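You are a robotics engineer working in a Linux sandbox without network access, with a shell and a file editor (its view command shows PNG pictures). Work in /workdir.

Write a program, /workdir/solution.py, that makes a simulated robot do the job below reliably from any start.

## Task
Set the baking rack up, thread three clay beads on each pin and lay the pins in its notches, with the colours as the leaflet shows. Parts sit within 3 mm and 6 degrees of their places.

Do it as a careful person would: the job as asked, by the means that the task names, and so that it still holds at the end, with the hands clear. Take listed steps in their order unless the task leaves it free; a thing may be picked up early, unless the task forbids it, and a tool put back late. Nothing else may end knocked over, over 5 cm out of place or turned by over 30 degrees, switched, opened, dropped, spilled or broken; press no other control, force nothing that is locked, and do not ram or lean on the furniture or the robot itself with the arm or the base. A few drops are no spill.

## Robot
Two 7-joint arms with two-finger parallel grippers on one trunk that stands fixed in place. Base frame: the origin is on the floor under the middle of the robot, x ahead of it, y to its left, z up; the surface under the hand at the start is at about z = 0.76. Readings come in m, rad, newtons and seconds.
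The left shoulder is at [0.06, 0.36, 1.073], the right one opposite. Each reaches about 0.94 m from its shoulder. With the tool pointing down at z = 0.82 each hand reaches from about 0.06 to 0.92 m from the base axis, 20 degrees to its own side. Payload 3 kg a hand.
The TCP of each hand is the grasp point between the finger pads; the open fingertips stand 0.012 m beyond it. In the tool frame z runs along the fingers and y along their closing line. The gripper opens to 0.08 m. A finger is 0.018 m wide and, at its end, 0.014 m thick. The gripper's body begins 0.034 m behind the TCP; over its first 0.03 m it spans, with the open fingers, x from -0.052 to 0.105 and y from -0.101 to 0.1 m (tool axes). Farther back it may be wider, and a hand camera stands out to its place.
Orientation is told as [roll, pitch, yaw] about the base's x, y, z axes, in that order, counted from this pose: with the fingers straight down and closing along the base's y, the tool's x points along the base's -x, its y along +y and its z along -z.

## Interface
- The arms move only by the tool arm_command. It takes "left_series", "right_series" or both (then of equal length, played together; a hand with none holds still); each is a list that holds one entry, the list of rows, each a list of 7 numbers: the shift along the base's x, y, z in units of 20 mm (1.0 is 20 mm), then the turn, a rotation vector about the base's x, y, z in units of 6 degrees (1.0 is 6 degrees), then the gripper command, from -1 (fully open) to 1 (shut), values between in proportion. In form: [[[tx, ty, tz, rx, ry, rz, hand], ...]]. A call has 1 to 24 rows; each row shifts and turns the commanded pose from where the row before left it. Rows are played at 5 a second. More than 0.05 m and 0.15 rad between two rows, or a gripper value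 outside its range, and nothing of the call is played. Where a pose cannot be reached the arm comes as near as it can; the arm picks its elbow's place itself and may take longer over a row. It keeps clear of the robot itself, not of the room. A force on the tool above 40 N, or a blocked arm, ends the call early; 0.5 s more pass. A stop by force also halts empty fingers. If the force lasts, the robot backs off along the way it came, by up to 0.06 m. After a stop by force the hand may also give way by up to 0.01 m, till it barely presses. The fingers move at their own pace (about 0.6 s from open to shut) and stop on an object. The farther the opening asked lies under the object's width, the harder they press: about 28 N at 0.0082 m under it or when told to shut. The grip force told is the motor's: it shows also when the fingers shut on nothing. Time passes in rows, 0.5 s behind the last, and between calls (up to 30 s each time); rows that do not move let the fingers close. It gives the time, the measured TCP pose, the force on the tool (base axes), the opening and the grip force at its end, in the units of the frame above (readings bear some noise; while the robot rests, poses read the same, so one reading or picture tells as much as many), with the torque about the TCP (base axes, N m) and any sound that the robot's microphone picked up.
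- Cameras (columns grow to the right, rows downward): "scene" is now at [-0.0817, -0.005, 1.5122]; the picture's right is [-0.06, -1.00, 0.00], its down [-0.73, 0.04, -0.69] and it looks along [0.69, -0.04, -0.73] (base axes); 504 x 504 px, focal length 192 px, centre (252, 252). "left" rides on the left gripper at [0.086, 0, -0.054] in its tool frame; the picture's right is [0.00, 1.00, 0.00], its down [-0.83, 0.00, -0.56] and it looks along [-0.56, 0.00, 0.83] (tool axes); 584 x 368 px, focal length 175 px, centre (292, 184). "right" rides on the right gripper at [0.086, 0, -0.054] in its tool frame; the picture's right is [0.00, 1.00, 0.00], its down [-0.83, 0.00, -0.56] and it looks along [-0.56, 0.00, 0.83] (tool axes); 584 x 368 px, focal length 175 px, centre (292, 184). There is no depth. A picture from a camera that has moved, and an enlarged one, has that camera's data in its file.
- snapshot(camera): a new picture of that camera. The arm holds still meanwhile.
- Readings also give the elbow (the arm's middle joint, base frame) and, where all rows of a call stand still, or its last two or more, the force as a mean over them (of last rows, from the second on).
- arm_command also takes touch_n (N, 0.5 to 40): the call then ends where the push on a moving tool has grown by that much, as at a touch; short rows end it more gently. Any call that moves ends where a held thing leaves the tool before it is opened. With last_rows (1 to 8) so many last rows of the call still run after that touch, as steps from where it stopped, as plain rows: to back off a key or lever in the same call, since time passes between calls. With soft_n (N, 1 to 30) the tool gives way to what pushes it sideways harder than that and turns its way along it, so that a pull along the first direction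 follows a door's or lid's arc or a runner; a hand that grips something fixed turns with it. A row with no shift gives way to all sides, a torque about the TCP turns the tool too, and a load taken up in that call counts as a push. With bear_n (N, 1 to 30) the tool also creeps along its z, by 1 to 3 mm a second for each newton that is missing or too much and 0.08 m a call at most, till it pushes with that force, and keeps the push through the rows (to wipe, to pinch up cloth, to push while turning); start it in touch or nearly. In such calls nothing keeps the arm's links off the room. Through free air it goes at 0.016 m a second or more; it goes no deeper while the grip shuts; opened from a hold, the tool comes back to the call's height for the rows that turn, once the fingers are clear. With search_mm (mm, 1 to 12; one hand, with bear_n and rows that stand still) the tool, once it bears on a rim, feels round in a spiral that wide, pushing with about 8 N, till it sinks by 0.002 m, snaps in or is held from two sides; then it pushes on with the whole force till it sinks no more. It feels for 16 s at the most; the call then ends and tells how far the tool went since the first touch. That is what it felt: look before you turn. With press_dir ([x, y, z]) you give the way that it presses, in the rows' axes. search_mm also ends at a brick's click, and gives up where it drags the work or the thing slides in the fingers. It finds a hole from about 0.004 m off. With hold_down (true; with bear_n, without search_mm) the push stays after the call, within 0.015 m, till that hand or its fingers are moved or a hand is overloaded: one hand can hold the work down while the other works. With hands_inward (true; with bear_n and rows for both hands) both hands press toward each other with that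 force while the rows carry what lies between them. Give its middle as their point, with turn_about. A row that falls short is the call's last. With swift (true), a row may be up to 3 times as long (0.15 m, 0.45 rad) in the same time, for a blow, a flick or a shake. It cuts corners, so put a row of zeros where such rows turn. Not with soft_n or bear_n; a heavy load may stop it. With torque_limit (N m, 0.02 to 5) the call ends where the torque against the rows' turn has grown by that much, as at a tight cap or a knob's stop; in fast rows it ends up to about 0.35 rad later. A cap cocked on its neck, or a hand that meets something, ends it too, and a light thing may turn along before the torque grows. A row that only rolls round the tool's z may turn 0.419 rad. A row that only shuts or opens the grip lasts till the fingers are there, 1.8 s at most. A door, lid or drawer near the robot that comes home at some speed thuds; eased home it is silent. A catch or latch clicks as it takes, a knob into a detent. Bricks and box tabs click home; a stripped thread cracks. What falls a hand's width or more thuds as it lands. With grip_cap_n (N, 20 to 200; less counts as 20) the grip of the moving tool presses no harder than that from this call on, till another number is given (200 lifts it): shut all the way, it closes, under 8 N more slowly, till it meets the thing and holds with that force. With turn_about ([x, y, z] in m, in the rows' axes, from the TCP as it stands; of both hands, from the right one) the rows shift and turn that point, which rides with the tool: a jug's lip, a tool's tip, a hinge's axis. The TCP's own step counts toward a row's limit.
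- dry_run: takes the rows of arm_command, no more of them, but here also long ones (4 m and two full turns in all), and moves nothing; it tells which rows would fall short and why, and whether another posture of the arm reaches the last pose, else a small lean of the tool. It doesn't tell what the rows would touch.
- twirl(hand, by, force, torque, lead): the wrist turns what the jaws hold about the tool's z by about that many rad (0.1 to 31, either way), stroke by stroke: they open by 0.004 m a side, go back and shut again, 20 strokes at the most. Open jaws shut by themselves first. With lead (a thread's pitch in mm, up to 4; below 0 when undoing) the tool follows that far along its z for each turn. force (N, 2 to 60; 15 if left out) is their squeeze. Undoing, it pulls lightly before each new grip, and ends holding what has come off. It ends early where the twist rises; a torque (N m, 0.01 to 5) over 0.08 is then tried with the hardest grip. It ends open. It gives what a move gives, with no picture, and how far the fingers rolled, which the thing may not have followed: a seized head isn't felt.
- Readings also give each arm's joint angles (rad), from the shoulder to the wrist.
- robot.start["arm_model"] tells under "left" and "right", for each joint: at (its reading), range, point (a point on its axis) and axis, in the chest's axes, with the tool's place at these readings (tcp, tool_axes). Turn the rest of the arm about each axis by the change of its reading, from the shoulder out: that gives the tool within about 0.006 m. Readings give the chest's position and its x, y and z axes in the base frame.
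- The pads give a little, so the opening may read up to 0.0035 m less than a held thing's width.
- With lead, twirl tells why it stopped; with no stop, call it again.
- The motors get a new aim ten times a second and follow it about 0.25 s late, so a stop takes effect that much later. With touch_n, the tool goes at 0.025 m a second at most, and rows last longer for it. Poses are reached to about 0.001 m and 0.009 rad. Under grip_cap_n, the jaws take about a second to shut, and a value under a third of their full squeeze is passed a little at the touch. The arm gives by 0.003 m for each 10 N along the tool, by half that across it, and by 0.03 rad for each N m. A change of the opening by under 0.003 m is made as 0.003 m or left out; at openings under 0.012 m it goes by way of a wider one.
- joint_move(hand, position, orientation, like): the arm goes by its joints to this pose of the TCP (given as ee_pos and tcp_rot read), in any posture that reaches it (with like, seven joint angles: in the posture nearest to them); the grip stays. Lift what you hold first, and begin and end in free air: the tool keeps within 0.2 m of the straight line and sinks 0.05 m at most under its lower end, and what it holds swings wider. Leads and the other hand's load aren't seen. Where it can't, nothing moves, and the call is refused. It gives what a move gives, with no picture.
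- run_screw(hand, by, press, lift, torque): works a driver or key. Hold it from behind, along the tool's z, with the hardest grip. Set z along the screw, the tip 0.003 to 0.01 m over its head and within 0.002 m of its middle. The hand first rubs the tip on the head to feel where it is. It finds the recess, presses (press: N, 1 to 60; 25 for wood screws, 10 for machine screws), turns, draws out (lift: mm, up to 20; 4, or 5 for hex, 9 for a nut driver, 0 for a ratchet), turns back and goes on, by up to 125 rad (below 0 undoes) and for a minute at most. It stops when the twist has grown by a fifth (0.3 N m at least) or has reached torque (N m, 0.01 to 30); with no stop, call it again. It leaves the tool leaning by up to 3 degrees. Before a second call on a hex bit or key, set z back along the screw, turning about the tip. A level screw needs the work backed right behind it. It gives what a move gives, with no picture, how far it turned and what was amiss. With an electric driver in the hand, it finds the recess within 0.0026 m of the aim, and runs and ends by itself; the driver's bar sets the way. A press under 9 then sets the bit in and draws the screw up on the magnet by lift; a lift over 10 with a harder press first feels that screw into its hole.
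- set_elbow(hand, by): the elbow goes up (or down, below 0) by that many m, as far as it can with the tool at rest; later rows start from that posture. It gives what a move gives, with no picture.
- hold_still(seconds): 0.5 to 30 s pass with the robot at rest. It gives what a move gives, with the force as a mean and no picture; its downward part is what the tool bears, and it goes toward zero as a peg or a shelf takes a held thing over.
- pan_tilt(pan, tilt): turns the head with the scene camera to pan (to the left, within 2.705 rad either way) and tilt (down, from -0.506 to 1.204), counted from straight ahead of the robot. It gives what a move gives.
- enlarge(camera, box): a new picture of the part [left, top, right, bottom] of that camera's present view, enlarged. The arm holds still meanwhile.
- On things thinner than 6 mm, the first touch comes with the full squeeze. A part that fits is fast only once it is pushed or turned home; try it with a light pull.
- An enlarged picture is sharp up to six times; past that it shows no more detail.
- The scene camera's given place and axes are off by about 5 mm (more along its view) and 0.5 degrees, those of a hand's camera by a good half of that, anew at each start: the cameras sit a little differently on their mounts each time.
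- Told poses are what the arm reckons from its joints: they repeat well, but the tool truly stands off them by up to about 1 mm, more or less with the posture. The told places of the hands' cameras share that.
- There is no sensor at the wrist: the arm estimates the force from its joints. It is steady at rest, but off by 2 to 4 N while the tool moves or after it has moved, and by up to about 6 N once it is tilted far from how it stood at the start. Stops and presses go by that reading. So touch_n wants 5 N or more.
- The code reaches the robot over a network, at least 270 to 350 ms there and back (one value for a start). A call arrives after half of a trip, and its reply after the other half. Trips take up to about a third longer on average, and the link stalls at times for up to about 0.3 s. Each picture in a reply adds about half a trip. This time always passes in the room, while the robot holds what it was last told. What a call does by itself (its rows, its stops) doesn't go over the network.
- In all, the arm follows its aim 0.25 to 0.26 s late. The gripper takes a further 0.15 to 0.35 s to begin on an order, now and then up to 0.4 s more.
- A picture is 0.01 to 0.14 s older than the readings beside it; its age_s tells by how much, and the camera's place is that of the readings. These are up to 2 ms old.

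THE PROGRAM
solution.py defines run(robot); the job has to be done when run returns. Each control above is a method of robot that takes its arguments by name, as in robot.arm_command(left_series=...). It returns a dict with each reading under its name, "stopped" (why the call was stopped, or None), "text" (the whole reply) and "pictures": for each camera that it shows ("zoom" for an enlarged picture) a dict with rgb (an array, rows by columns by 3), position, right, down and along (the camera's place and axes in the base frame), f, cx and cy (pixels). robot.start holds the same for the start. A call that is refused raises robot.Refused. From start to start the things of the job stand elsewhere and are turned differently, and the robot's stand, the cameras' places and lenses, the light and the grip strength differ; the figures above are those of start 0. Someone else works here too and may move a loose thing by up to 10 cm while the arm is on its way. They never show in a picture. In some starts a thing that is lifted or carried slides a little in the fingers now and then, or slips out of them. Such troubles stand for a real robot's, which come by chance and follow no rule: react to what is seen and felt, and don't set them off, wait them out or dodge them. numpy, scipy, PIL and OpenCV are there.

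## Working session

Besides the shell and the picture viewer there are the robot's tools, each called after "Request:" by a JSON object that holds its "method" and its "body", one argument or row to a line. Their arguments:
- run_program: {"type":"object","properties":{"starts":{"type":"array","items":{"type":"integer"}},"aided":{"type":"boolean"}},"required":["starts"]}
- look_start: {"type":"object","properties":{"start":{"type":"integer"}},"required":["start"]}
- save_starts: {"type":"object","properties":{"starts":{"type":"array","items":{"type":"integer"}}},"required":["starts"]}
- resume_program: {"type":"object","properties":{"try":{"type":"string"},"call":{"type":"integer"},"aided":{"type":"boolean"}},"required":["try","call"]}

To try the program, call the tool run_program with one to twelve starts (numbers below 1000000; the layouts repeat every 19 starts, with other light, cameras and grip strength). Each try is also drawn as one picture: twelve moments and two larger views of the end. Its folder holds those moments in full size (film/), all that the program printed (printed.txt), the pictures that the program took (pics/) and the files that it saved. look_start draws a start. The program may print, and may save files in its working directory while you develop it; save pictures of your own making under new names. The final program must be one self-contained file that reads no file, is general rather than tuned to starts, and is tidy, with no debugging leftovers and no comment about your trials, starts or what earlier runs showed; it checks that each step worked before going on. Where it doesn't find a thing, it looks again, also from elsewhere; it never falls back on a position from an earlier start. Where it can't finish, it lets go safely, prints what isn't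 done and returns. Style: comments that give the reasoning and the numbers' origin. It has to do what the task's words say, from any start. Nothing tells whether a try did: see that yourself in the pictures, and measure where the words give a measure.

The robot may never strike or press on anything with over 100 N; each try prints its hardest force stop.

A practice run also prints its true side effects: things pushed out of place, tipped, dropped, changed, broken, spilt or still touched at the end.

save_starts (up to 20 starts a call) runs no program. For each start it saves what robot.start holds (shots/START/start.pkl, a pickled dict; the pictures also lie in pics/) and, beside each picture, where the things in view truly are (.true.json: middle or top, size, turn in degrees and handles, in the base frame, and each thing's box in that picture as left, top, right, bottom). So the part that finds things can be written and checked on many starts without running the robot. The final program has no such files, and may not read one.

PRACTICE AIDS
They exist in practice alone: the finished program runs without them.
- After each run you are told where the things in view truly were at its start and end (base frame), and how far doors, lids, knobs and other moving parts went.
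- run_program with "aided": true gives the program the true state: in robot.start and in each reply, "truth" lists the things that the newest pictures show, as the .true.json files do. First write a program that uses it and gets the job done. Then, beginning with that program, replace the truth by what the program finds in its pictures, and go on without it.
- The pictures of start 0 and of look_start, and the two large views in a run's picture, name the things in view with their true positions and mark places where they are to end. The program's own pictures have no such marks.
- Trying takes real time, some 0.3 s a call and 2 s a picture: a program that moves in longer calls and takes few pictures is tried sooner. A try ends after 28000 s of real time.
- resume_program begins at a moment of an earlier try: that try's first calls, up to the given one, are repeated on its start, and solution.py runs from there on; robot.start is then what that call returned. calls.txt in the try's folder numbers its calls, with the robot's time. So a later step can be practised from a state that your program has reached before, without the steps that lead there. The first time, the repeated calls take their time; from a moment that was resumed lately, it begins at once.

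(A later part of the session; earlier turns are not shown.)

View /workdir/runs/050_start222/film.png

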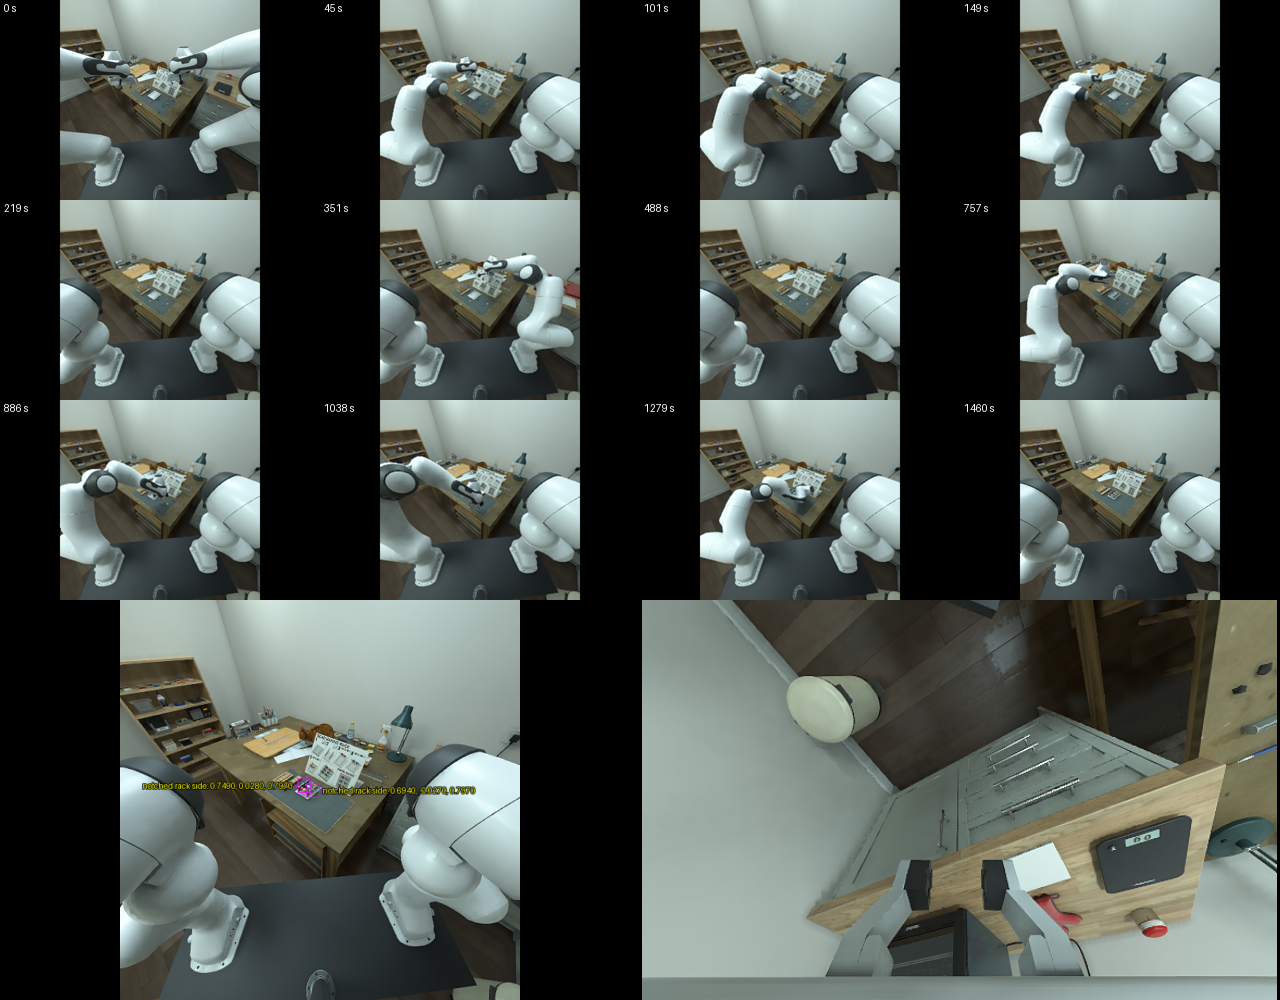

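```bash
cd /workdir && wc -l src/*.py && cat src/g_job.py
```

```text
     8 src/0_dbg.py
   318 src/a_arm.py
   219 src/b_cam.py
    55 src/c_kit.py
   188 src/d_plan.py
    73 src/e_eye.py
   431 src/f_see.py
   463 src/g_job.py
   853 src/h_job.py
  2608 total


# ---------------------------------------------------------------------------
# Getting about and looking
# ---------------------------------------------------------------------------

PIN_NAMES = "far", "middle", "near"
# Squares in which beads are sought: over the board and a hand's width round it, and where one may roll to.
PATCH_HALF = 135 * MM
PATCHES = vec([290, 55, 0], [290, -165, 0], [45, -165, 0], [45, 55, 0], [-200, 55, 0], [-200, -165, 0]) * MM
FALL_PATCHES = vec([-170, -25, 0], [0, -10, 0]) * MM      # under the way from holder and block to the base
FAR_PATCHES = vec([-470, -130, 0], [-470, 130, 0], [-200, 300, 0], [560, 130, 0], [560, -130, 0]) * MM


def best(options, least=0.0):
    """The first of the (rating, choice) pairs that leaves ample room, else the best one above least."""
    top, found = least, None
    for rating, choice in options:
        if rating is not None and rating > top * 1.03:
            top, found = rating, choice
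            if top > 1.8:
                break
    return found


def both(first, second, worth=1.0):
    return None if first is None or second is None else min(first, second) * worth


def holding(held, target, yaw, tilt):
    """The pose that brings a point, given in tool axes, to a target."""
    return Pose(target - Pose(target, yaw, tilt).R @ held, yaw, tilt)


def erecting(axis, near):
    """The tilt, next to a given one, at which a line in tool axes is upright."""
    return near + wrap(-np.arctan2(axis[0], axis[2]) - near, np.pi)


def cubes(points, half):
    return np.reshape(points, (-1, 3, 1)) + vec(-half, half)


def plate_points(plate, spacing):
    half = SIDE_HALF - SIDE_HALF[0]
    return sheet(plate.centre, half[1] * plate.R[:, 1], half[2] * plate.R[:, 2], spacing).reshape(-1, 3)


def is_upright(plate):
    return plate.R[2, 2] > np.cos(6 * DEG)


def is_crowded(skewer):
    """Whether the beads have slid so far along their pin that the fingers find no room at its tip."""
    return PIN_LENGTH / 2 - skewer.beads[-1] - BEAD_LENGTH / 2 < 20 * MM


def at_rest(axis):
    """A loose bead either stands or lies."""
    return UP if abs(axis[2]) > 0.7 else level(heading(axis))


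def side_balls(plate):
    return balls(plate_points(plate, 6 * MM), SIDE_HALF[0])


def skewer_balls(skewer):
    def along(places):
        return skewer.middle + np.reshape(places, (-1, 1)) * skewer.axis

    return np.r_[balls(along(np.linspace(-1, 1, 25) * (PIN_LENGTH / 2 - PIN_RADIUS)), PIN_RADIUS),
                 balls(along(skewer.beads), BEAD_RADIUS)]


class Bead:
    """A bead that the leaflet asks for, and where it was last seen loose."""

    def __init__(self, pin, place, colour):
        self.name = f"bead {place + 1} of the {PIN_NAMES[pin]} pin"
        self.pin, self.place, self.colour = pin, place, colour
        self.centre = None
        self.lifted = self.threaded = False


class Bench:
    """The two arms at the board: finds the kit, keeps track of it and moves among it."""

    def __init__(self, robot):
        self.robot = robot
        readings = dict(robot.start)
        self.arms = [Arm(robot, name, readings) for name in ("left", "right")]
        self.eyes = {arm: Eye(arm) for arm in self.arms}
        self.active = self.heading_for = self.load = self.room = self.leaflet = None
        self.sides, self.pins, self.beads = {}, {}, []

    @property
    def board(self):
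        return self.room.board

    @property
    def base(self):
        return self.room.base

    def park(self, arm):
        pose = arm.kinematics.parked
        if np.linalg.norm(arm.p - pose.p) < 20 * MM:
            return
        try:
            arm.move(*(self.room.route(arm, pose, self.load) if self.room else [arm.pose.at_height(pose.p[2]), pose]))
        except Trouble:
            if self.room is None:
                raise
            return self.unwind(arm)
        arm.swing(pose)

    def unwind(self, arm):
        """Park an arm that has wound itself up: it cannot follow a straight line, but its joints can turn back."""
        pose = arm.kinematics.parked
        for _ in range(12):
            dbg('  ESCAPE', arm.p.round(3), arm.joints.round(1))
            # The robot refuses a move by the joints until they are well off their ends.
            if self.room.can_swing(arm.p, pose.p) and arm.swing(pose):
                return
            poses = arm.unwinding()
            is_free = self.room.gap(poses, max(arm.opening, arm.width), load=self.load) >= AMPLE_GAP
            arm.venture(poses if is_free else arm.rising(60 * MM))
        raise Trouble(f"the {arm.name} arm does not come free")

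    def travel(self, arm, pose):
        if arm is not self.active:
            self.park(self.arms[arm is self.arms[0]])
            self.active = arm
        # A part is carried that far from the desk only once something has gone wrong.
        if arm.twisted and (self.load is None or self.room.mishaps):
            self.park(arm)
        self.heading_for = arm, pose
        arm.move(*self.room.route(arm, pose, self.load))

    def by_preference(self):
        return sorted(self.arms, key=lambda arm: arm is not self.active)

    @staticmethod
    def yaws(arm, point, step, through):
        """The yaws worth trying at a point, those that need least turning first."""
        return sorted(arm.kinematics.yaws(point, step, through), key=lambda yaw: abs(yaw - arm.pose.yaw))

    def look(self, points, radius=0.0):
        return self.eyes[self.active].look(points, radius)

    def view(self, target, distance, slants=(0, 20, 38), facing=None, step=30 * DEG, unlike=()):
        """Bring a camera to look at a target, with its line of sight slanted by so many degrees.

        It faces in the given direction or some steps off it, and at 45 degrees
        or more to the directions listed in unlike.  A hand that holds
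        something does the looking itself.
        """
        def options():
            arms = self.by_preference()[:1 if self.load is not None else 2]
            for scale, slant, arm in itertools.product((1, 0.8, 1.25), slants, arms):
                for yaw in self.yaws(arm, target, step, self.board.yaw if facing is None else facing):
                    if all(abs(wrap(yaw - other, np.pi)) > 44 * DEG for other in unlike):
                        pose = holding(CAMERA_MOUNT + scale * distance * CLEAR_SIGHT, target, yaw, (18 - slant) * DEG)
                        yield self.room.rate(arm, pose, FULL_OPENING, (), self.load, AMPLE_GAP + 2 * MM), (arm, pose)

        for _ in range(4):
            choice = best(options())
            if choice is None:
                break
            try:
                return self.travel(*choice)
            except NoRoute:
                self.room.mishaps.append(choice)
        raise NoRoute("no hand can look there")

    def calibrate(self):
        for arm, eye in self.eyes.items():
            # The dark pads may stand against something dark: turning changes the background.
            for attempt in range(5):
                if eye.calibrate():
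                    break
                arm.move(Pose(arm.p + 10 * MM * UP, arm.pose.yaw + 0.5 * (attempt + 1) * (-1) ** attempt, 0.0))
            else:
                raise Trouble(f"the {arm.name} camera does not see its fingers")
        return True

    def scene_views(self):
        yield View.of(self.robot.start["pictures"]["scene"])
        for arm in self.arms:
            self.park(arm)
        for pan in 0.0, 0.6, -0.6:
            self.robot.pan_tilt(pan=pan, tilt=0.8)
            yield View.of(self.robot.snapshot(camera="scene")["pictures"]["scene"])

    def find_kit(self):
        for scene in self.scene_views():
            rough = find_board(scene)
            if rough is None:
                continue
            self.furnish(rough)
            # From afar the board's place is good to 3 cm; a closer look makes it good to a millimetre.
            for distance, doubt in (0.3, 30 * MM), (0.25, 15 * MM):
                part = rectangle(-0.21, BOARD[1], MAT, 0.1, BOARD[4] + 10 * MM)
                self.view(self.board.at(part.mean(0)), distance)
                board = fit_board(self.look(self.board.at(part), doubt), self.board, doubt)
                if board is None:
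                    break
                # A picture tells the height to 2 mm at best, so where it bears out the told one, that is kept.
                rise = DESK_HEIGHT - DESK - board.origin[2]
                self.furnish(board.nudged(vec(0, 0, rise * (abs(rise) < 5 * MM), 0)))
            else:
                return True
        raise Trouble("the board is not to be seen")

    def see_base(self, doubt=0.0):
        """Look for the base from where the hand is.  Returns whether it was found."""
        base = fit_base(self.look(self.base.at(rectangle(*BASE)), 12 * MM + doubt), self.base, doubt)
        if base:
            dbg('  base', (self.board.local(base.origin) / MM).round(1), round((base.yaw - self.board.yaw) / DEG, 1))
            self.room.base = base
        return base is not None

    def find_base(self):
        """The base is loose, so it is looked up whenever something is to go on it."""
        for slants in (0, 20, 38), (20, 0, 38), (38, 20):
            self.view(self.base.origin, 0.2, slants)
            if self.see_base(doubt=25 * MM):
                return
            self.view(self.base.origin, 0.3, slants)
            self.see_base(doubt=0.125)
        raise Trouble("the rack's base is not to be found")

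    def hover(self, base, pose, rise):
        """Bring a held part over a pose that was planned with the base at some place.

        Returns that pose for where the base is seen from there.
        """
        def carried():
            return Pose(self.base.at(base.local(pose.p)), pose.yaw + wrap(self.base.yaw - base.yaw), pose.tilt)

        self.travel(self.active, carried().moved(rise * UP))
        if not self.see_base():
            # From here much of the base is hidden; whether it has been moved shows only from above.
            self.find_base()
            self.travel(self.active, carried().moved(rise * UP))
            self.see_base()
        return carried()

    def furnish(self, board):
        """Enter the kit as it is laid out."""
        self.room = Room(board)
        self.enter_leaflet(Frame(board.at(LEAFLET_HOME), board.yaw), 70 * MM)
        for side, home in enumerate(SIDE_HOMES):
            self.enter_side(side, Plate(board.at(home), board.R))
        for pin in range(3):
            self.enter_standing(pin, 0)

    def enter_leaflet(self, frame, doubt):
        card = sheet(LEAFLET_MIDDLE, vec(LEAFLET_HALF[0] + doubt, 0, 0), LEAFLET_HALF[1] * LEAFLET_SLOPE, 12 * MM)
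        self.room.things["leaflet"] = balls(frame.at(card), 3 * MM + doubt / 4)

    def enter_side(self, side, plate):
        self.sides[side] = plate
        self.room.things["side", side] = side_balls(plate)

    def enter_pin(self, pin, skewer):
        self.pins[pin] = skewer
        self.room.things["pin", pin] = skewer_balls(skewer)

    def enter_standing(self, pin, count):
        """Enter a pin as standing in its hole with so many beads."""
        self.enter_pin(pin, Skewer(self.board.at(PIN_FEET[pin]) + PIN_LENGTH / 2 * UP, UP, STACKED[:count]))

    def enter_bead(self, bead, centre):
        bead.centre = centre
        self.room.things[bead] = balls([] if centre is None else centre, BEAD_RADIUS + 1 * MM)

    def free_slots(self, side):
        """Where a side's middle would be in each slot that the other side does not take up."""
        slots = np.r_[self.board.at(SIDE_HOMES), self.base.at(SIDE_SEATS)]
        return slots[np.linalg.norm(slots - self.sides[1 - side].centre, axis=1) > 20 * MM]

    def side_in_slot(self, side):
        """A side that stands in any of the slots, perhaps with one end on the rim; or None."""
        slots = sorted(self.free_slots(side), key=lambda slot: np.linalg.norm(slot - self.sides[side].centre))
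        for slot, slants in itertools.product(slots, [(45, 35), (55, 25)]):
            frame = self.frame_of(slot)
            # Its face shows the notches, which tell its place far better than its top does.
            try:
                self.view(slot + 12 * MM * UP, 0.16, slants, frame.yaw, np.pi)
            except NoRoute:
                continue
            R = frame.R
            view = self.look(plate_points(Plate(slot + 8 * MM * UP, R), 1), 12 * MM)
            # An end that is up on the rim raises the middle by half the slot's depth.
            guesses = [Plate(slot, R)] + [
                Plate(slot + v * R[:, 1] + SLOT_DEPTH / 2 * UP, R @ turn(vec(np.sign(v) * 5 * DEG, 0, 0)))
                for v in vec(2, 7, 12, 17, -2, -7, -12, -17) * MM]
            plate = fit_side([view], guesses, self.sides[1 - side], IN_SLOT)
            if plate:
                dbg('  side', side, 'at', (R.T @ (plate.centre - slot) / MM).round(1), (turn_between(np.eye(3), R.T @ plate.R) / DEG).round(1))
                return plate
        return None

    def frame_of(self, slot):
        return self.base if within(BASE, self.base.local(slot)) else self.board

    def in_slot(self, side, plate):
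        offsets = (self.free_slots(side) - plate.centre) @ plate.R
        return is_upright(plate) and (np.abs(offsets) < vec(4, 20, 8) * MM).all(1).any()

    def measure_side(self, side, plate):
        """A side that is out of its slot and about where it is thought to be, or None.  Its lean takes two looks."""
        self.enter_side(side, plate)
        edge = min(plate.R.T[1:], key=lambda axis: abs(axis[2]))
        swings = np.r_[np.zeros((1, 3)), np.diag([5, 10, 5]), -np.diag([5, 10, 5]), vec([0, 20, 0], [0, -20, 0])] * DEG
        views, yaws, guesses = [], [], [plate]
        for step in vec(90, 90, 30, 30) * DEG:
            try:
                self.view(plate.centre, 0.19, (35, 45, 25), heading(edge) + 45 * DEG, step, yaws[-1:])
            except NoRoute:
                continue
            yaws.append(self.active.pose.yaw)
            views.append(self.look(plate.centre, 80 * MM))
            spotted = spot_side(views[-1], plate.centre, self.board.origin[2], 50 * MM, self.sides[1 - side])
            guesses += [spotted] if spotted else []
            # Where an end is hidden, a guess may be one notch off.
            starts = [Plate(guess.centre + v * guess.R[:, 1], guess.R @ turn(swing))
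                      for guess in guesses for v in NOTCHES for swing in swings]
            found = len(views) > 1 and fit_side(views[-2:], starts, self.sides[1 - side], LOOSE)
            if found:
                dbg('  loose side', (self.board.local(found.centre) / MM).round(1), (self.board.R.T @ found.R).round(2).T.tolist(),
                    [((self.board.local(np.array(t['centre'])) / MM).round().tolist(), t['tilt']) for t in self.active.readings.get('truth', []) if 'side' in t['name'] and t['tilt']])
                return found
        self.room.things.pop(("side", side))
        return None

    def fallen_side(self, side):
        """A side that lies or leans anywhere, or None."""
        # One that stands up shows its notches only from aside.
        looks = [((0, 20, 38), None, 30 * DEG)]
        looks += [((35, 45, 25), self.board.yaw + k * np.pi / 2, np.pi) for k in range(2)]
        for patches in FALL_PATCHES, np.r_[PATCHES, FAR_PATCHES]:
            for (slants, facing, step), middle in itertools.product(looks, self.board.at(patches)):
                try:
                    view = self.overlook(middle, slants, facing, step)
                except NoRoute:
                    continue
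                plate = spot_side(view, middle, self.board.origin[2], PATCH_HALF, self.sides[1 - side])
                plate = plate and self.measure_side(side, plate)
                if plate:
                    return plate
        return None

    def find_side(self, side):
        known = self.sides[side]
        plate = not self.in_slot(side, known) and self.measure_side(side, known) or self.side_in_slot(side)
        fallen = plate is None
        plate = plate or self.fallen_side(side)
        if plate is None:
            raise Trouble("a side of the rack is not to be found")
        self.enter_side(side, plate)
        if fallen:
            self.survey()       # it may have knocked beads aside
        return plate

    def overlook(self, middle, slants, facing=None, step=30 * DEG):
        """A picture of the patch of the desk round a point."""
        middle = vec(*middle[:2], self.board.origin[2] + MAT + 7 * MM)
        self.view(middle, 0.1 + 1.3 * PATCH_HALF, slants, facing, step)
        return self.look(Frame(middle, self.board.yaw).at(rectangle(0, 0, 0, PATCH_HALF, PATCH_HALF)), BEAD_RADIUS)

    def read_colours(self):
        home = self.board.at(LEAFLET_HOME)
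        reach = sheet(home, 0.14 * self.board.R[:, 0], 0.075 * self.board.R @ LEAFLET_SLOPE, 1)
        for distance, slants in (0.26, (53, 40, 65)), (0.32, (40, 30)), (0.22, (65, 53)):
            self.view(home, distance, slants, self.board.yaw + np.pi / 2, 2 * np.pi)
            found = read_leaflet(self.look(reach), self.board)
            if found:
                self.leaflet, self.colours = found
                self.enter_leaflet(self.leaflet, 0.0)
                self.beads = [Bead(pin, place, self.colours[pin, place]) for pin in range(3) for place in range(3)]
                return True
        raise Trouble("the leaflet cannot be read")

    def may_lie(self, view, bead, places, ruled_out):
        """Where a spot of the bead's colour can be the bead, and not its drawing or a glint."""
        normal = self.leaflet.R @ np.cross(vec(1, 0, 0), LEAFLET_SLOPE)
        sight = places - view.position
        share = ((self.leaflet.origin - view.position) @ normal) / (sight @ normal)
        on_card = self.leaflet.local(view.position + share[..., None] * sight) - LEAFLET_MIDDLE
        drawn = ((share > 0) & (share < 1) & (np.abs(on_card[..., 0]) < LEAFLET_HALF[0])
                 & (np.abs(on_card @ LEAFLET_SLOPE) < LEAFLET_HALF[1]))
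        allowed = ~drawn
        if is_pale(bead.colour):
            allowed &= ~within(BASE, self.base.local(places)) & ~within(SIDE_HOLDER, self.board.local(places))
        for place in ruled_out:
            allowed &= np.linalg.norm(places - place, axis=-1) > 15 * MM
        return allowed

    def spot_beads(self, middle, beads, ruled_out=(), slants=(0, 20, 38, 50)):
        """Look at a patch of the desk; gives each bead's best score and place in it."""
        middle = vec(*middle[:2], self.board.origin[2] + MAT + 7 * MM)
        try:
            view = self.overlook(middle, slants)
        except NoRoute:
            return [(0.0, middle)] * len(beads)
        return [spot_bead(view, bead.colour, middle, 1.3 * PATCH_HALF, UP,
                          lambda places: self.may_lie(view, bead, places, ruled_out)) for bead in beads]

    def survey(self):
        """Note roughly where each bead lies."""
        sightings = [self.spot_beads(patch, self.beads) for patch in self.board.at(PATCHES)]
        for bead, seen in zip(self.beads, zip(*sightings)):
            score, place = max(seen, key=lambda sighting: sighting[0])
            self.enter_bead(bead, place if score > 0.2 else None)
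        return True

    def measure_bead(self, bead, near, half):
        """The bead's centre and axis from where the active hand is, or None."""
        view = self.look(near, half + BEAD_RADIUS)
        score, place = spot_bead(view, bead.colour, near, half, unit(near - view.position))
        if score < 0.1:
            return None
        place = view.on_plane(view.project(place), UP * (self.room.floor(place, 0.0) + BEAD_LENGTH / 2))
        guesses = [(place, axis) for axis in [UP] + [level(yaw) for yaw in np.arange(0, 180, 30) * DEG]]
        found = fit_bead(view, bead.colour, guesses, np.diag([2, 2, 0.8]) * MM)
        if found is None or not has_colour(view, found[0], bead.colour, self.colours):
            return None
        centre, axis = found
        self.enter_bead(bead, centre)
        return centre, at_rest(axis)

    def sightings(self, bead, ruled_out):
        """Places where the bead may be: where it was, then round there, then anywhere."""
        patches = list(self.board.at(np.r_[PATCHES, FAR_PATCHES]))
        if bead.centre is not None:
            patches.insert(0, bead.centre)
            yield bead.centre
        # What is hidden from above may show from aside.
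        for slants, middle in itertools.product([(0, 20, 38, 50), (35, 50, 20)], patches):
            for _ in range(3):
                (score, place), = self.spot_beads(middle, [bead], ruled_out, slants)
                if score < 0.2:
                    break
                yield place

    def find_bead(self, bead):
        """The centre and axis of a loose bead, from a close look."""
        ruled_out = []
        for place in self.sightings(bead, ruled_out):
            # Something may stand in the way of one look.
            for unlike in 0, 1:
                try:
                    self.view(place, 0.17, (30, 15, 42), unlike=[self.active.pose.yaw] * unlike)
                except NoRoute:
                    break
                found = self.measure_bead(bead, place, 20 * MM)
                if found:
                    return found
            if place is not bead.centre:
                ruled_out.append(place)
        self.enter_bead(bead, None)
        raise Trouble(f"{bead.name} is not to be found")
```

```bash
cd /workdir && awk '$2>740 && $2<1200' runs/050_start222/calls.txt | awk '{printf "%s:%s:%s ", $1,$2,substr($4,1,3)}' | fold -w 200; ls runs/050_start222/pics | wc -l; ls runs/050_start222/pics | sed -n '1,10p'; cat src/rec.py src/0_dbg.py 2>/dev/null || cat rec.py 0_dbg.py; cat mk.sh
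```

```text
353:740.1:enl 354:743.2:dry 355:745.3:arm 356:746.8:arm 357:750.0:arm 358:751.7:arm 359:753.4:arm 360:753.8:dry 361:756.6:arm 362:757.0:enl 363:758.5:dry 364:761.2:arm 365:761.6:enl 366:762.9:dry 367:
768.6:arm 368:769.0:enl 369:771.2:arm 370:774.4:arm 371:775.7:arm 372:777.0:arm 373:778.3:arm 374:779.9:arm 375:782.2:arm 376:782.6:dry 377:785.9:arm 378:786.3:enl 379:786.8:dry 380:789.7:arm 381:790.
1:enl 382:791.1:enl 383:793.8:dry 384:796.0:arm 385:797.5:arm 386:800.8:arm 387:802.3:arm 388:803.9:arm 389:804.3:dry 390:807.0:arm 391:807.3:enl 392:808.8:dry 393:814.5:arm 394:818.2:arm 395:824.8:jo
i 396:825.3:dry 397:830.9:arm 398:834.4:arm 399:834.9:enl 400:836.0:dry 401:838.3:arm 402:838.6:enl 403:840.8:arm 404:842.1:arm 405:843.3:arm 406:846.6:arm 407:847.9:arm 408:849.2:arm 409:850.5:arm 41
0:852.1:arm 411:854.4:arm 412:854.7:dry 413:858.0:arm 414:858.3:enl 415:858.8:dry 416:861.7:arm 417:862.0:enl 418:863.0:enl 419:866.1:dry 420:868.4:arm 421:869.8:arm 422:871.1:arm 423:874.4:arm 424:87
6.0:arm 425:877.8:arm 426:878.1:dry 427:881.2:arm 428:881.5:enl 429:883.0:dry 430:886.5:arm 431:886.9:enl 432:888.1:dry 433:890.1:arm 434:890.5:enl 435:892.7:arm 436:896.0:arm 437:897.2:arm 438:898.5:
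arm 439:899.8:arm 440:901.5:arm 441:903.7:arm 442:904.1:dry 443:907.5:arm 444:907.9:enl 445:908.4:dry 446:911.2:arm 447:911.6:enl 448:912.6:enl 449:915.5:dry 450:917.8:arm 451:919.4:arm 452:922.6:arm 
453:924.3:arm 454:925.9:arm 455:926.3:dry 456:929.0:arm 457:929.4:enl 458:930.9:dry 459:934.8:arm 460:935.1:enl 461:936.7:dry 462:940.6:arm 463:941.0:enl 464:943.0:arm 465:946.4:arm 466:947.6:arm 467:
949.3:arm 468:951.5:arm 469:952.0:dry 470:955.8:arm 471:956.2:enl 472:956.9:dry 473:959.8:arm 474:960.1:enl 475:961.1:enl 476:964.0:dry 477:966.2:arm 478:967.7:arm 479:969.0:arm 480:970.2:arm 481:973.
5:arm 482:975.0:arm 483:976.7:arm 484:977.2:dry 485:979.5:arm 486:979.8:enl 487:981.3:dry 488:985.1:arm 489:985.4:enl 490:986.7:dry 491:988.9:arm 492:989.2:enl 493:991.3:arm 494:992.6:arm 495:993.8:ar
m 496:997.1:arm 497:998.4:arm 498:999.7:arm 499:1001.0:arm 500:1002.6:arm 501:1004.9:arm 502:1005.3:dry 503:1008.8:arm 504:1009.1:enl 505:1009.7:dry 506:1012.7:arm 507:1013.0:enl 508:1014.1:enl 509:10
17.5:dry 510:1019.7:arm 511:1021.2:arm 512:1024.5:arm 513:1026.1:arm 514:1027.7:arm 515:1028.1:dry 516:1030.6:arm 517:1030.9:enl 518:1032.4:dry 519:1036.2:arm 520:1036.5:enl 521:1037.7:dry 522:1039.8:
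arm 523:1040.2:enl 524:1042.3:arm 525:1045.6:arm 526:1046.9:arm 527:1048.2:arm 528:1049.4:arm 529:1051.1:arm 530:1053.4:arm 531:1053.7:dry 532:1057.3:arm 533:1057.7:enl 534:1058.2:dry 535:1061.0:arm 5
36:1061.4:enl 537:1062.5:enl 538:1065.2:dry 539:1067.5:arm 540:1068.9:arm 541:1070.2:arm 542:1071.4:arm 543:1074.7:arm 544:1076.1:arm 545:1077.7:arm 546:1078.1:dry 547:1080.4:arm 548:1080.7:enl 549:10
82.2:dry 550:1085.2:arm 551:1085.6:enl 552:1086.4:dry 553:1089.7:arm 554:1090.1:enl 555:1090.7:dry 556:1093.5:arm 557:1093.9:enl 558:1095.0:dry 559:1098.2:arm 560:1099.5:arm 561:1100.8:arm 562:1102.0:
arm 563:1104.7:arm 564:1105.9:arm 565:1107.2:arm 566:1108.8:arm 567:1111.7:arm 568:1112.1:dry 569:1117.8:arm 570:1120.1:arm 571:1120.5:enl 572:1121.0:enl 573:1125.9:arm 574:1129.0:arm 575:1130.5:arm 5
76:1132.1:arm 577:1133.8:arm 578:1134.2:dry 579:1139.8:arm 580:1142.3:arm 581:1142.6:enl 582:1143.1:enl 583:1144.6:dry 584:1150.4:arm 585:1153.3:arm 586:1154.4:joi 587:1154.8:dry 588:1160.7:arm 589:11
62.4:arm 590:1162.8:enl 591:1164.4:arm 592:1165.6:arm 593:1166.9:arm 594:1169.9:arm 595:1171.2:arm 596:1172.9:arm 597:1174.3:arm 598:1176.0:arm 599:1177.7:arm 600:1178.1:dry 601:1182.2:arm 602:1182.5:
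enl 603:1183.0:enl 604:1184.5:dry 605:1187.2:arm 606:1187.5:enl 607:1188.3:dry 608:1193.9:arm 609:1195.3:arm 610:1196.6:joi 611:1197.0:dry 270
000_left.json
000_left.png
000_right.json
000_right.png
000_scene.json
000_scene.png
001_zoom.json
001_zoom.png
002_zoom.json
002_zoom.png
import numpy as _np
_np.set_printoptions(suppress=True, linewidth=250)
_log = []
def dbg(*a):
    _log.append(' '.join(str(x) for x in a))
    if __name__ in ('dev', '__main__') and not _quiet: print(_log[-1])
_quiet = False
def force(arm): return _np.array(arm.readings[arm.name + "_wrist_force"])

import pickle as _pk, traceback as _tb
_job=run
class _Rec:
    def __init__(s,r):
        s._r=r; s.start=r.start; s.Refused=r.Refused; s.log=[]; s._add('start',{},r.start)
    def _add(s,name,kw,rep):
        o={k:v for k,v in rep.items() if k!='pictures'}
        o['pictures']={c:{k:v for k,v in p.items() if k!='rgb'} for c,p in rep.get('pictures',{}).items()}
        s.log.append((name,kw,o))
    def __getattr__(s,n):
        def f(**kw):
            rep=getattr(s._r,n)(**kw); s._add(n,kw,rep)
            if rep.get('stopped') and 'as was asked' not in rep['stopped']: dbg('STOP call',len(s.log)-1,rep['stopped'][:90])
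            return rep
        return f
def run(robot):
    r=_Rec(robot)
    try: _job(r)
    except Exception: dbg(_tb.format_exc()); print(_tb.format_exc()[-300:])
    finally: open('dbg.txt','w').write('\n'.join(_log)+'\n'); _pk.dump(r.log,open('log.pkl','wb')); _pk.dump(_fits,open('fits.pkl','wb'))
_fits=[]; _vi={}
def _key(v): return (v.position.tobytes(),v.f,v.centre.tobytes())
_look=Eye.look
def _look2(s,*a,**k):
    v=_look(s,*a,**k); _vi[_key(v)]=(len(s.arm.robot.log)-1,s.grey); return v
Eye.look=_look2
def _enc(a):
    if isinstance(a,View): return ('V',_vi.get(_key(a)),tuple(a[1:]))
    if isinstance(a,(Plate,Skewer,Frame,Search)): return (type(a).__name__,tuple(a))
    if isinstance(a,list): return [_enc(x) for x in a]
    return a
def _wrap(f):
    def g(*a,**k):
        a=[list(x) if hasattr(x,'__next__') else x for x in a]
        r=f(*a,**k); _fits.append((f.__name__,[_enc(x) for x in a],{n:_enc(x) for n,x in k.items()},_enc(r))); return r
    return g
fit_bead,fit_skewer,fit_side,fit_base,fit_board,fit_standing_pin=map(_wrap,(fit_bead,fit_skewer,fit_side,fit_base,fit_board,fit_standing_pin))
#!/bin/sh
cat src/[0a-h]_*.py "$@" rec.py > solution.pycat: 0_dbg.py: No such file or directory
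```

```bash
cd /workdir && grep -n joint runs/050_start222/calls.txt | cut -d: -f2 | tr '\n' ';'; echo; awk '$2>1180' runs/050_start222/calls.txt | awk '{printf "%s:%s:%s ", $1,$2,substr($4,1,3)}' | fold -w 200; echo; cat src/d_plan.py
```

```text
5 10.0 s joint_move;89 164.0 s joint_move;97 182.3 s joint_move;105 199.1 s joint_move;113 219.8 s joint_move;135 270.5 s joint_move;146 313.8 s joint_move;156 334.6 s joint_move;173 371.1 s joint_move;199 423.9 s joint_move;210 453.1 s joint_move;218 472.3 s joint_move;226 490.8 s joint_move;257 558.1 s joint_move;395 824.8 s joint_move;586 1154.4 s joint_move;610 1196.6 s joint_move;618 1214.7 s joint_move;626 1235.9 s joint_move;657 1306.0 s joint_move;675 1344.3 s joint_move;742 1459.5 s joint_move;
601:1182.2:arm 602:1182.5:enl 603:1183.0:enl 604:1184.5:dry 605:1187.2:arm 606:1187.5:enl 607:1188.3:dry 608:1193.9:arm 609:1195.3:arm 610:1196.6:joi 611:1197.0:dry 612:1203.6:arm 613:1205.6:arm 614:1
206.0:enl 615:1206.5:dry 616:1212.3:arm 617:1213.5:arm 618:1214.7:joi 619:1215.1:dry 620:1221.5:arm 621:1223.5:arm 622:1223.9:enl 623:1227.8:dry 624:1233.5:arm 625:1234.8:arm 626:1235.9:joi 627:1236.3
:dry 628:1242.0:arm 629:1245.2:arm 630:1246.4:arm 631:1247.6:arm 632:1250.3:arm 633:1251.5:arm 634:1252.8:arm 635:1254.1:arm 636:1255.8:arm 637:1258.6:arm 638:1259.1:dry 639:1264.7:arm 640:1267.4:arm 
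641:1267.8:enl 642:1268.3:enl 643:1273.2:arm 644:1274.5:arm 645:1275.8:arm 646:1279.0:arm 647:1280.6:arm 648:1282.1:arm 649:1283.7:arm 650:1284.2:dry 651:1288.7:arm 652:1289.0:enl 653:1289.6:enl 654:1
291.1:dry 655:1296.7:arm 656:1299.5:arm 657:1306.0:joi 658:1306.4:dry 659:1312.8:arm 660:1315.0:arm 661:1315.3:enl 662:1316.9:arm 663:1318.1:arm 664:1319.4:arm 665:1322.7:arm 666:1323.9:arm 667:1325.2
:arm 668:1326.8:arm 669:1328.3:arm 670:1330.2:arm 671:1332.0:arm 672:1332.5:dry 673:1338.1:arm 674:1342.4:arm 675:1344.3:joi 676:1344.7:dry 677:1350.3:arm 678:1353.0:arm 679:1353.3:enl 680:1353.8:enl 
681:1355.2:dry 682:1358.6:arm 683:1358.9:enl 684:1359.7:dry 685:1362.5:arm 686:1362.8:enl 687:1363.4:dry 688:1366.2:arm 689:1366.5:enl 690:1370.8:dry 691:1373.3:arm 692:1374.6:arm 693:1377.2:arm 694:1
378.5:arm 695:1379.8:arm 696:1381.0:arm 697:1382.7:arm 698:1385.5:arm 699:1385.9:dry 700:1390.9:arm 701:1391.3:enl 702:1391.8:enl 703:1396.8:arm 704:1399.8:arm 705:1401.3:arm 706:1403.0:arm 707:1404.7
:arm 708:1405.1:dry 709:1409.5:arm 710:1409.9:enl 711:1410.4:enl 712:1411.9:dry 713:1416.2:arm 714:1416.5:enl 715:1418.0:arm 716:1419.3:arm 717:1422.5:arm 718:1423.7:arm 719:1425.4:arm 720:1427.0:arm 
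721:1428.7:arm 722:1430.4:arm 723:1430.8:dry 724:1434.8:arm 725:1435.2:enl 726:1435.9:enl 727:1437.4:dry 728:1439.5:arm 729:1439.8:enl 730:1440.4:enl 731:1441.8:dry 732:1443.6:arm 733:1444.0:enl 734:1
444.5:enl 735:1446.0:dry 736:1447.8:arm 737:1448.2:enl 738:1448.7:enl 739:1450.3:dry 740:1455.9:arm 741:1458.4:arm 742:1459.5:joi 


# ---------------------------------------------------------------------------
# Clearance and routes
# ---------------------------------------------------------------------------

# The hand as boxes in the tool frame (x, y and z ranges in mm), measured in
# pictures that one hand's camera took of the other hand.
HAND_BOXES = MM * np.array([
    [[-19, 19], [-103, 103], [-160, -34]],    # body, with the cable and grip above it
    [[-32, 32], [-32, 32], [-113, -88]],      # flange
    [[-53, -19], [-22, 22], [-85, -45]],      # box opposite the camera
    [[19, 75], [-8, 8], [-100, -70]],         # camera stalk
    [[72, 107], [-14, 14], [-86, -50]],       # camera
    [[-45, 45], [-32, 32], [-260, -113]],     # wrist, as a cross of two boxes
    [[-32, 32], [-45, 45], [-260, -113]],
    [[-75, 75], [-75, 75], [-280, -150]],     # wrist joints, wherever they stand
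])
FINGER_BOXES = MM * np.array([
    [[-9, 9], [0, 15], [-8, 12]],             # tip, with y counted from the pad
    [[-10.5, 10.5], [4, 26], [-34, -8]],      # shank
])
AMPLE_GAP = 12 * MM     # several times the error of any place that was measured
LEAST_EASE = 0.08       # rad left to each joint's end, since the robot picks its own elbow


def finger_boxes(opening):
    finger = FINGER_BOXES + vec(0, opening / 2, 0)[:, None]
    mirrored = finger.copy()
    mirrored[:, 1] = -finger[:, 1, ::-1]
    return np.concatenate([finger, mirrored])


def finger_drop(tilt):
    """How far the lowest corner of a fingertip stands under the grasp point."""
    return FINGER_BOXES[0, 2, 1] * np.cos(tilt) + FINGER_BOXES[0, 0, 1] * abs(np.sin(tilt))


def box_points(boxes, spacing):
    """A grid of points through each box."""
    return np.concatenate([np.stack(np.meshgrid(*(np.linspace(a, b, 2 + int((b - a) / spacing)) for a, b in box)),
                                    -1).reshape(-1, 3) for box in boxes])


# Only the parts of the hand below the wrist can come near the floor.
HAND_POINTS = box_points(HAND_BOXES[:5].clip(-90 * MM), 15 * MM)


def balls(points, radius):
    points = np.reshape(points, (-1, 3))
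    return np.c_[points, np.full(len(points), radius)]


def sheet(centre, half_a, half_b, spacing):
    """A grid of points over a rectangle given by its middle and half edges."""
    a, b = (np.linspace(-1, 1, 2 + int(2 * np.linalg.norm(h) / spacing)) for h in (half_a, half_b))
    return centre + a[:, None, None] * half_a + b[None, :, None] * half_b


def within(box, local, margin=0.0):
    return (np.abs(local[..., :2] - box[:2]) < box[3:] + margin).all(-1)


class Room:
    """What the hands have to keep clear of: named clouds of balls, and the floor under them."""

    def __init__(self, board):
        self.board = self.base = board
        self.things = {}
        self.mishaps = []   # the arms and poses at which the present step has gone wrong

    def floor(self, points, margin=3 * MM, block=PIN_BLOCK):
        """The height of the desk, the board or the block at points, or a margin beside them."""
        on_board, on_base = self.board.local(points), self.base.local(points)
        height = DESK
        for box, local in (BOARD, on_board), (block, on_board), (SIDE_HOLDER, on_board), (BASE, on_base):
            height = np.where(within(box, local, margin), box[2], height)
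        return self.board.origin[2] + height

    def skim(self, pose, opening):
        """The pose at the height at which the fingers just clear the floor."""
        fingers = pose.p + box_points(finger_boxes(opening), 5 * MM) @ pose.R.T
        # The block is the highest step, where a leaning finger needs the widest berth; its ends leave room for that.
        floor = self.floor(fingers, block=PIN_BLOCK + vec(0, 0, 0, 0, 6 * MM))
        return pose.moved(((floor - fingers[:, 2]).max() + 1.5 * MM) * UP)

    def gap(self, poses, opening, without=(), load=None):
        """Least gap between the hand (with its load, as boxes) and the things at any pose."""
        things = np.concatenate([b for name, b in self.things.items() if name not in without])
        fingers, load = finger_boxes(opening), np.zeros((0, 3, 2)) if load is None else load
        boxes = np.concatenate([HAND_BOXES, fingers, load])
        middles, halves = boxes.mean(2), np.diff(boxes)[..., 0] / 2
        body = np.concatenate([HAND_POINTS] + [box_points([box], 1) for box in load])
        tips = box_points(fingers, 5 * MM)
        least = 20 * MM

        def over_floor(points):
            low = points[points[:, 2] < self.board.origin[2] + PIN_BLOCK[2] + least]
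            return (low[:, 2] - self.floor(low)).min(initial=least)

        for pose in poses:
            R = pose.R
            # The fingertips are meant to come close to the floor; they only must not touch it.
            if over_floor(pose.p + tips @ R.T) < 0.8 * MM:
                return -1.0
            least = over_floor(pose.p + body @ R.T).clip(max=least)
            local = (things[:, :3] - pose.p) @ R
            near = (np.abs(local[:, :2]).max(1) < 0.15) & (local[:, 2] < 0.17)
            if near.any():
                outside = np.abs(local[near, None] - middles) - halves
                distance = np.linalg.norm(np.maximum(outside, 0), axis=2) + np.minimum(outside.max(2), 0)
                least = min(least, (distance - things[near, 3:]).min())
            if least < 0:
                break
        return float(least)

    def is_alone(self, pose, opening, name):
        """Whether the closing fingers would catch nothing but the named thing."""
        local = (np.concatenate([b[:, :3] for other, b in self.things.items() if other != name]) - pose.p) @ pose.R
        return not (np.abs(local + 10 * MM * UP) < vec(14 * MM, opening / 2, 27 * MM)).all(1).any()

    def rate(self, arm, pose, opening, without=(), load=None, least=1.5 * MM):
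        """How good it is to come straight down to a pose: up to 2, or None if it cannot be done."""
        if self.gap([pose], opening, without, load) < least:
            return None
        top = pose.at_height(max(pose.p[2], self.board.origin[2] + PIN_LENGTH + 30 * MM))
        ease = arm.kinematics.ease(pose)
        if ease < LEAST_EASE:
            return None
        gap = self.gap([pose] + between(pose, top, 12 * MM, 1), opening, without, load)
        ease = min(ease, arm.kinematics.ease(top))
        if gap < least or ease < LEAST_EASE:
            return None
        rating = min(gap / AMPLE_GAP, 1) + min(ease / 0.4, 1)
        # What has gone wrong is not tried the same way again while there is another way.
        for failed, where in self.mishaps:
            if failed is arm:
                alike = np.linalg.norm((where.p - pose.p)[:2]) < 40 * MM and abs(where.yaw - pose.yaw) < 25 * DEG
                rating *= 0.6 if alike else 0.93
        return rating

    def can_swing(self, start, end):
        """Whether there is room for a move by the joints, which strays 0.2 m aside and 0.05 m down."""
        things = np.concatenate(list(self.things.values()))
        way = np.linspace(start, end, 20)
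        # The hand reaches another 0.1 m aside and, when it leans, some way below the tool.
        near = (np.linalg.norm((things[:, None, :3] - way)[..., :2], axis=2) < 0.3).any(1)
        return things[near, 2].max(initial=self.board.origin[2]) < min(start[2], end[2]) - 0.1

    def route(self, arm, goal, load=None):
        """Waypoints up, across and down to a goal, as low and direct as is safe."""
        start, kinematics = arm.pose, arm.kinematics
        opening = max(arm.opening, arm.width)
        bearings = [kinematics.bearing(pose.p) for pose in (start, goal)]

        def middle(distance):
            return kinematics.shoulder + distance * level(np.mean(bearings))

        # A tilted tool cannot swing round at full stretch, nor close to the
        # shoulder: the detours turn it at a comfortable distance, upright or as it is.
        def detours(distances):
            return [[Pose(middle(distance), pose.yaw + np.mean(bearings) - bearing, share * pose.tilt)
                     for pose, bearing in zip((start, goal), bearings)] for distance in distances for share in (0, 1)]

        # A part is carried over the board if it can be, so that it does not fall to the floor should it slip.
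        first = [0.5] if load is None else [distance for distance in (0.68, 0.59, 0.5)
                                            if within(BOARD, self.board.local(middle(distance)), -30 * MM)]
        rises = 0.155, 0.2, 0.26, 0.34
        tries = [(0, []), *itertools.product(rises, [[]] + detours(first)),
                 *itertools.product(rises, detours({0.5} - set(first)))]
        # A way that is harder on the joints than its two ends is kept for last.
        wanted, awkward = min(kinematics.ease(start), kinematics.ease(goal), 0.3) - 0.03, []
        for rise, vias in tries:
            z = self.board.origin[2] + rise
            way = [pose.at_height(max(pose.p[2], z)) for pose in [start, goal]]
            way[1:1] = [via.at_height(max(z, (start.p[2] + goal.p[2]) / 2)) for via in vias]
            poses = way[:1] + [p for a, b in zip(way, way[1:]) for p in between(a, b, 25 * MM, 0.2)]
            if self.gap(poses, opening, load=load) < AMPLE_GAP:
                continue
            ease = min(map(kinematics.ease, poses[2::2]), default=1.0)
            if ease < max(wanted, 0.03):
                awkward.append((ease, way + [goal]))
            elif arm.can_follow(way + [goal]):
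                return way + [goal]
        for ease, way in sorted(awkward, key=lambda pair: -round(pair[0], 1)):
            if ease > 0.03 and arm.can_follow(way):
                return way
        raise NoRoute(f"the {arm.name} hand has no clear route")
```

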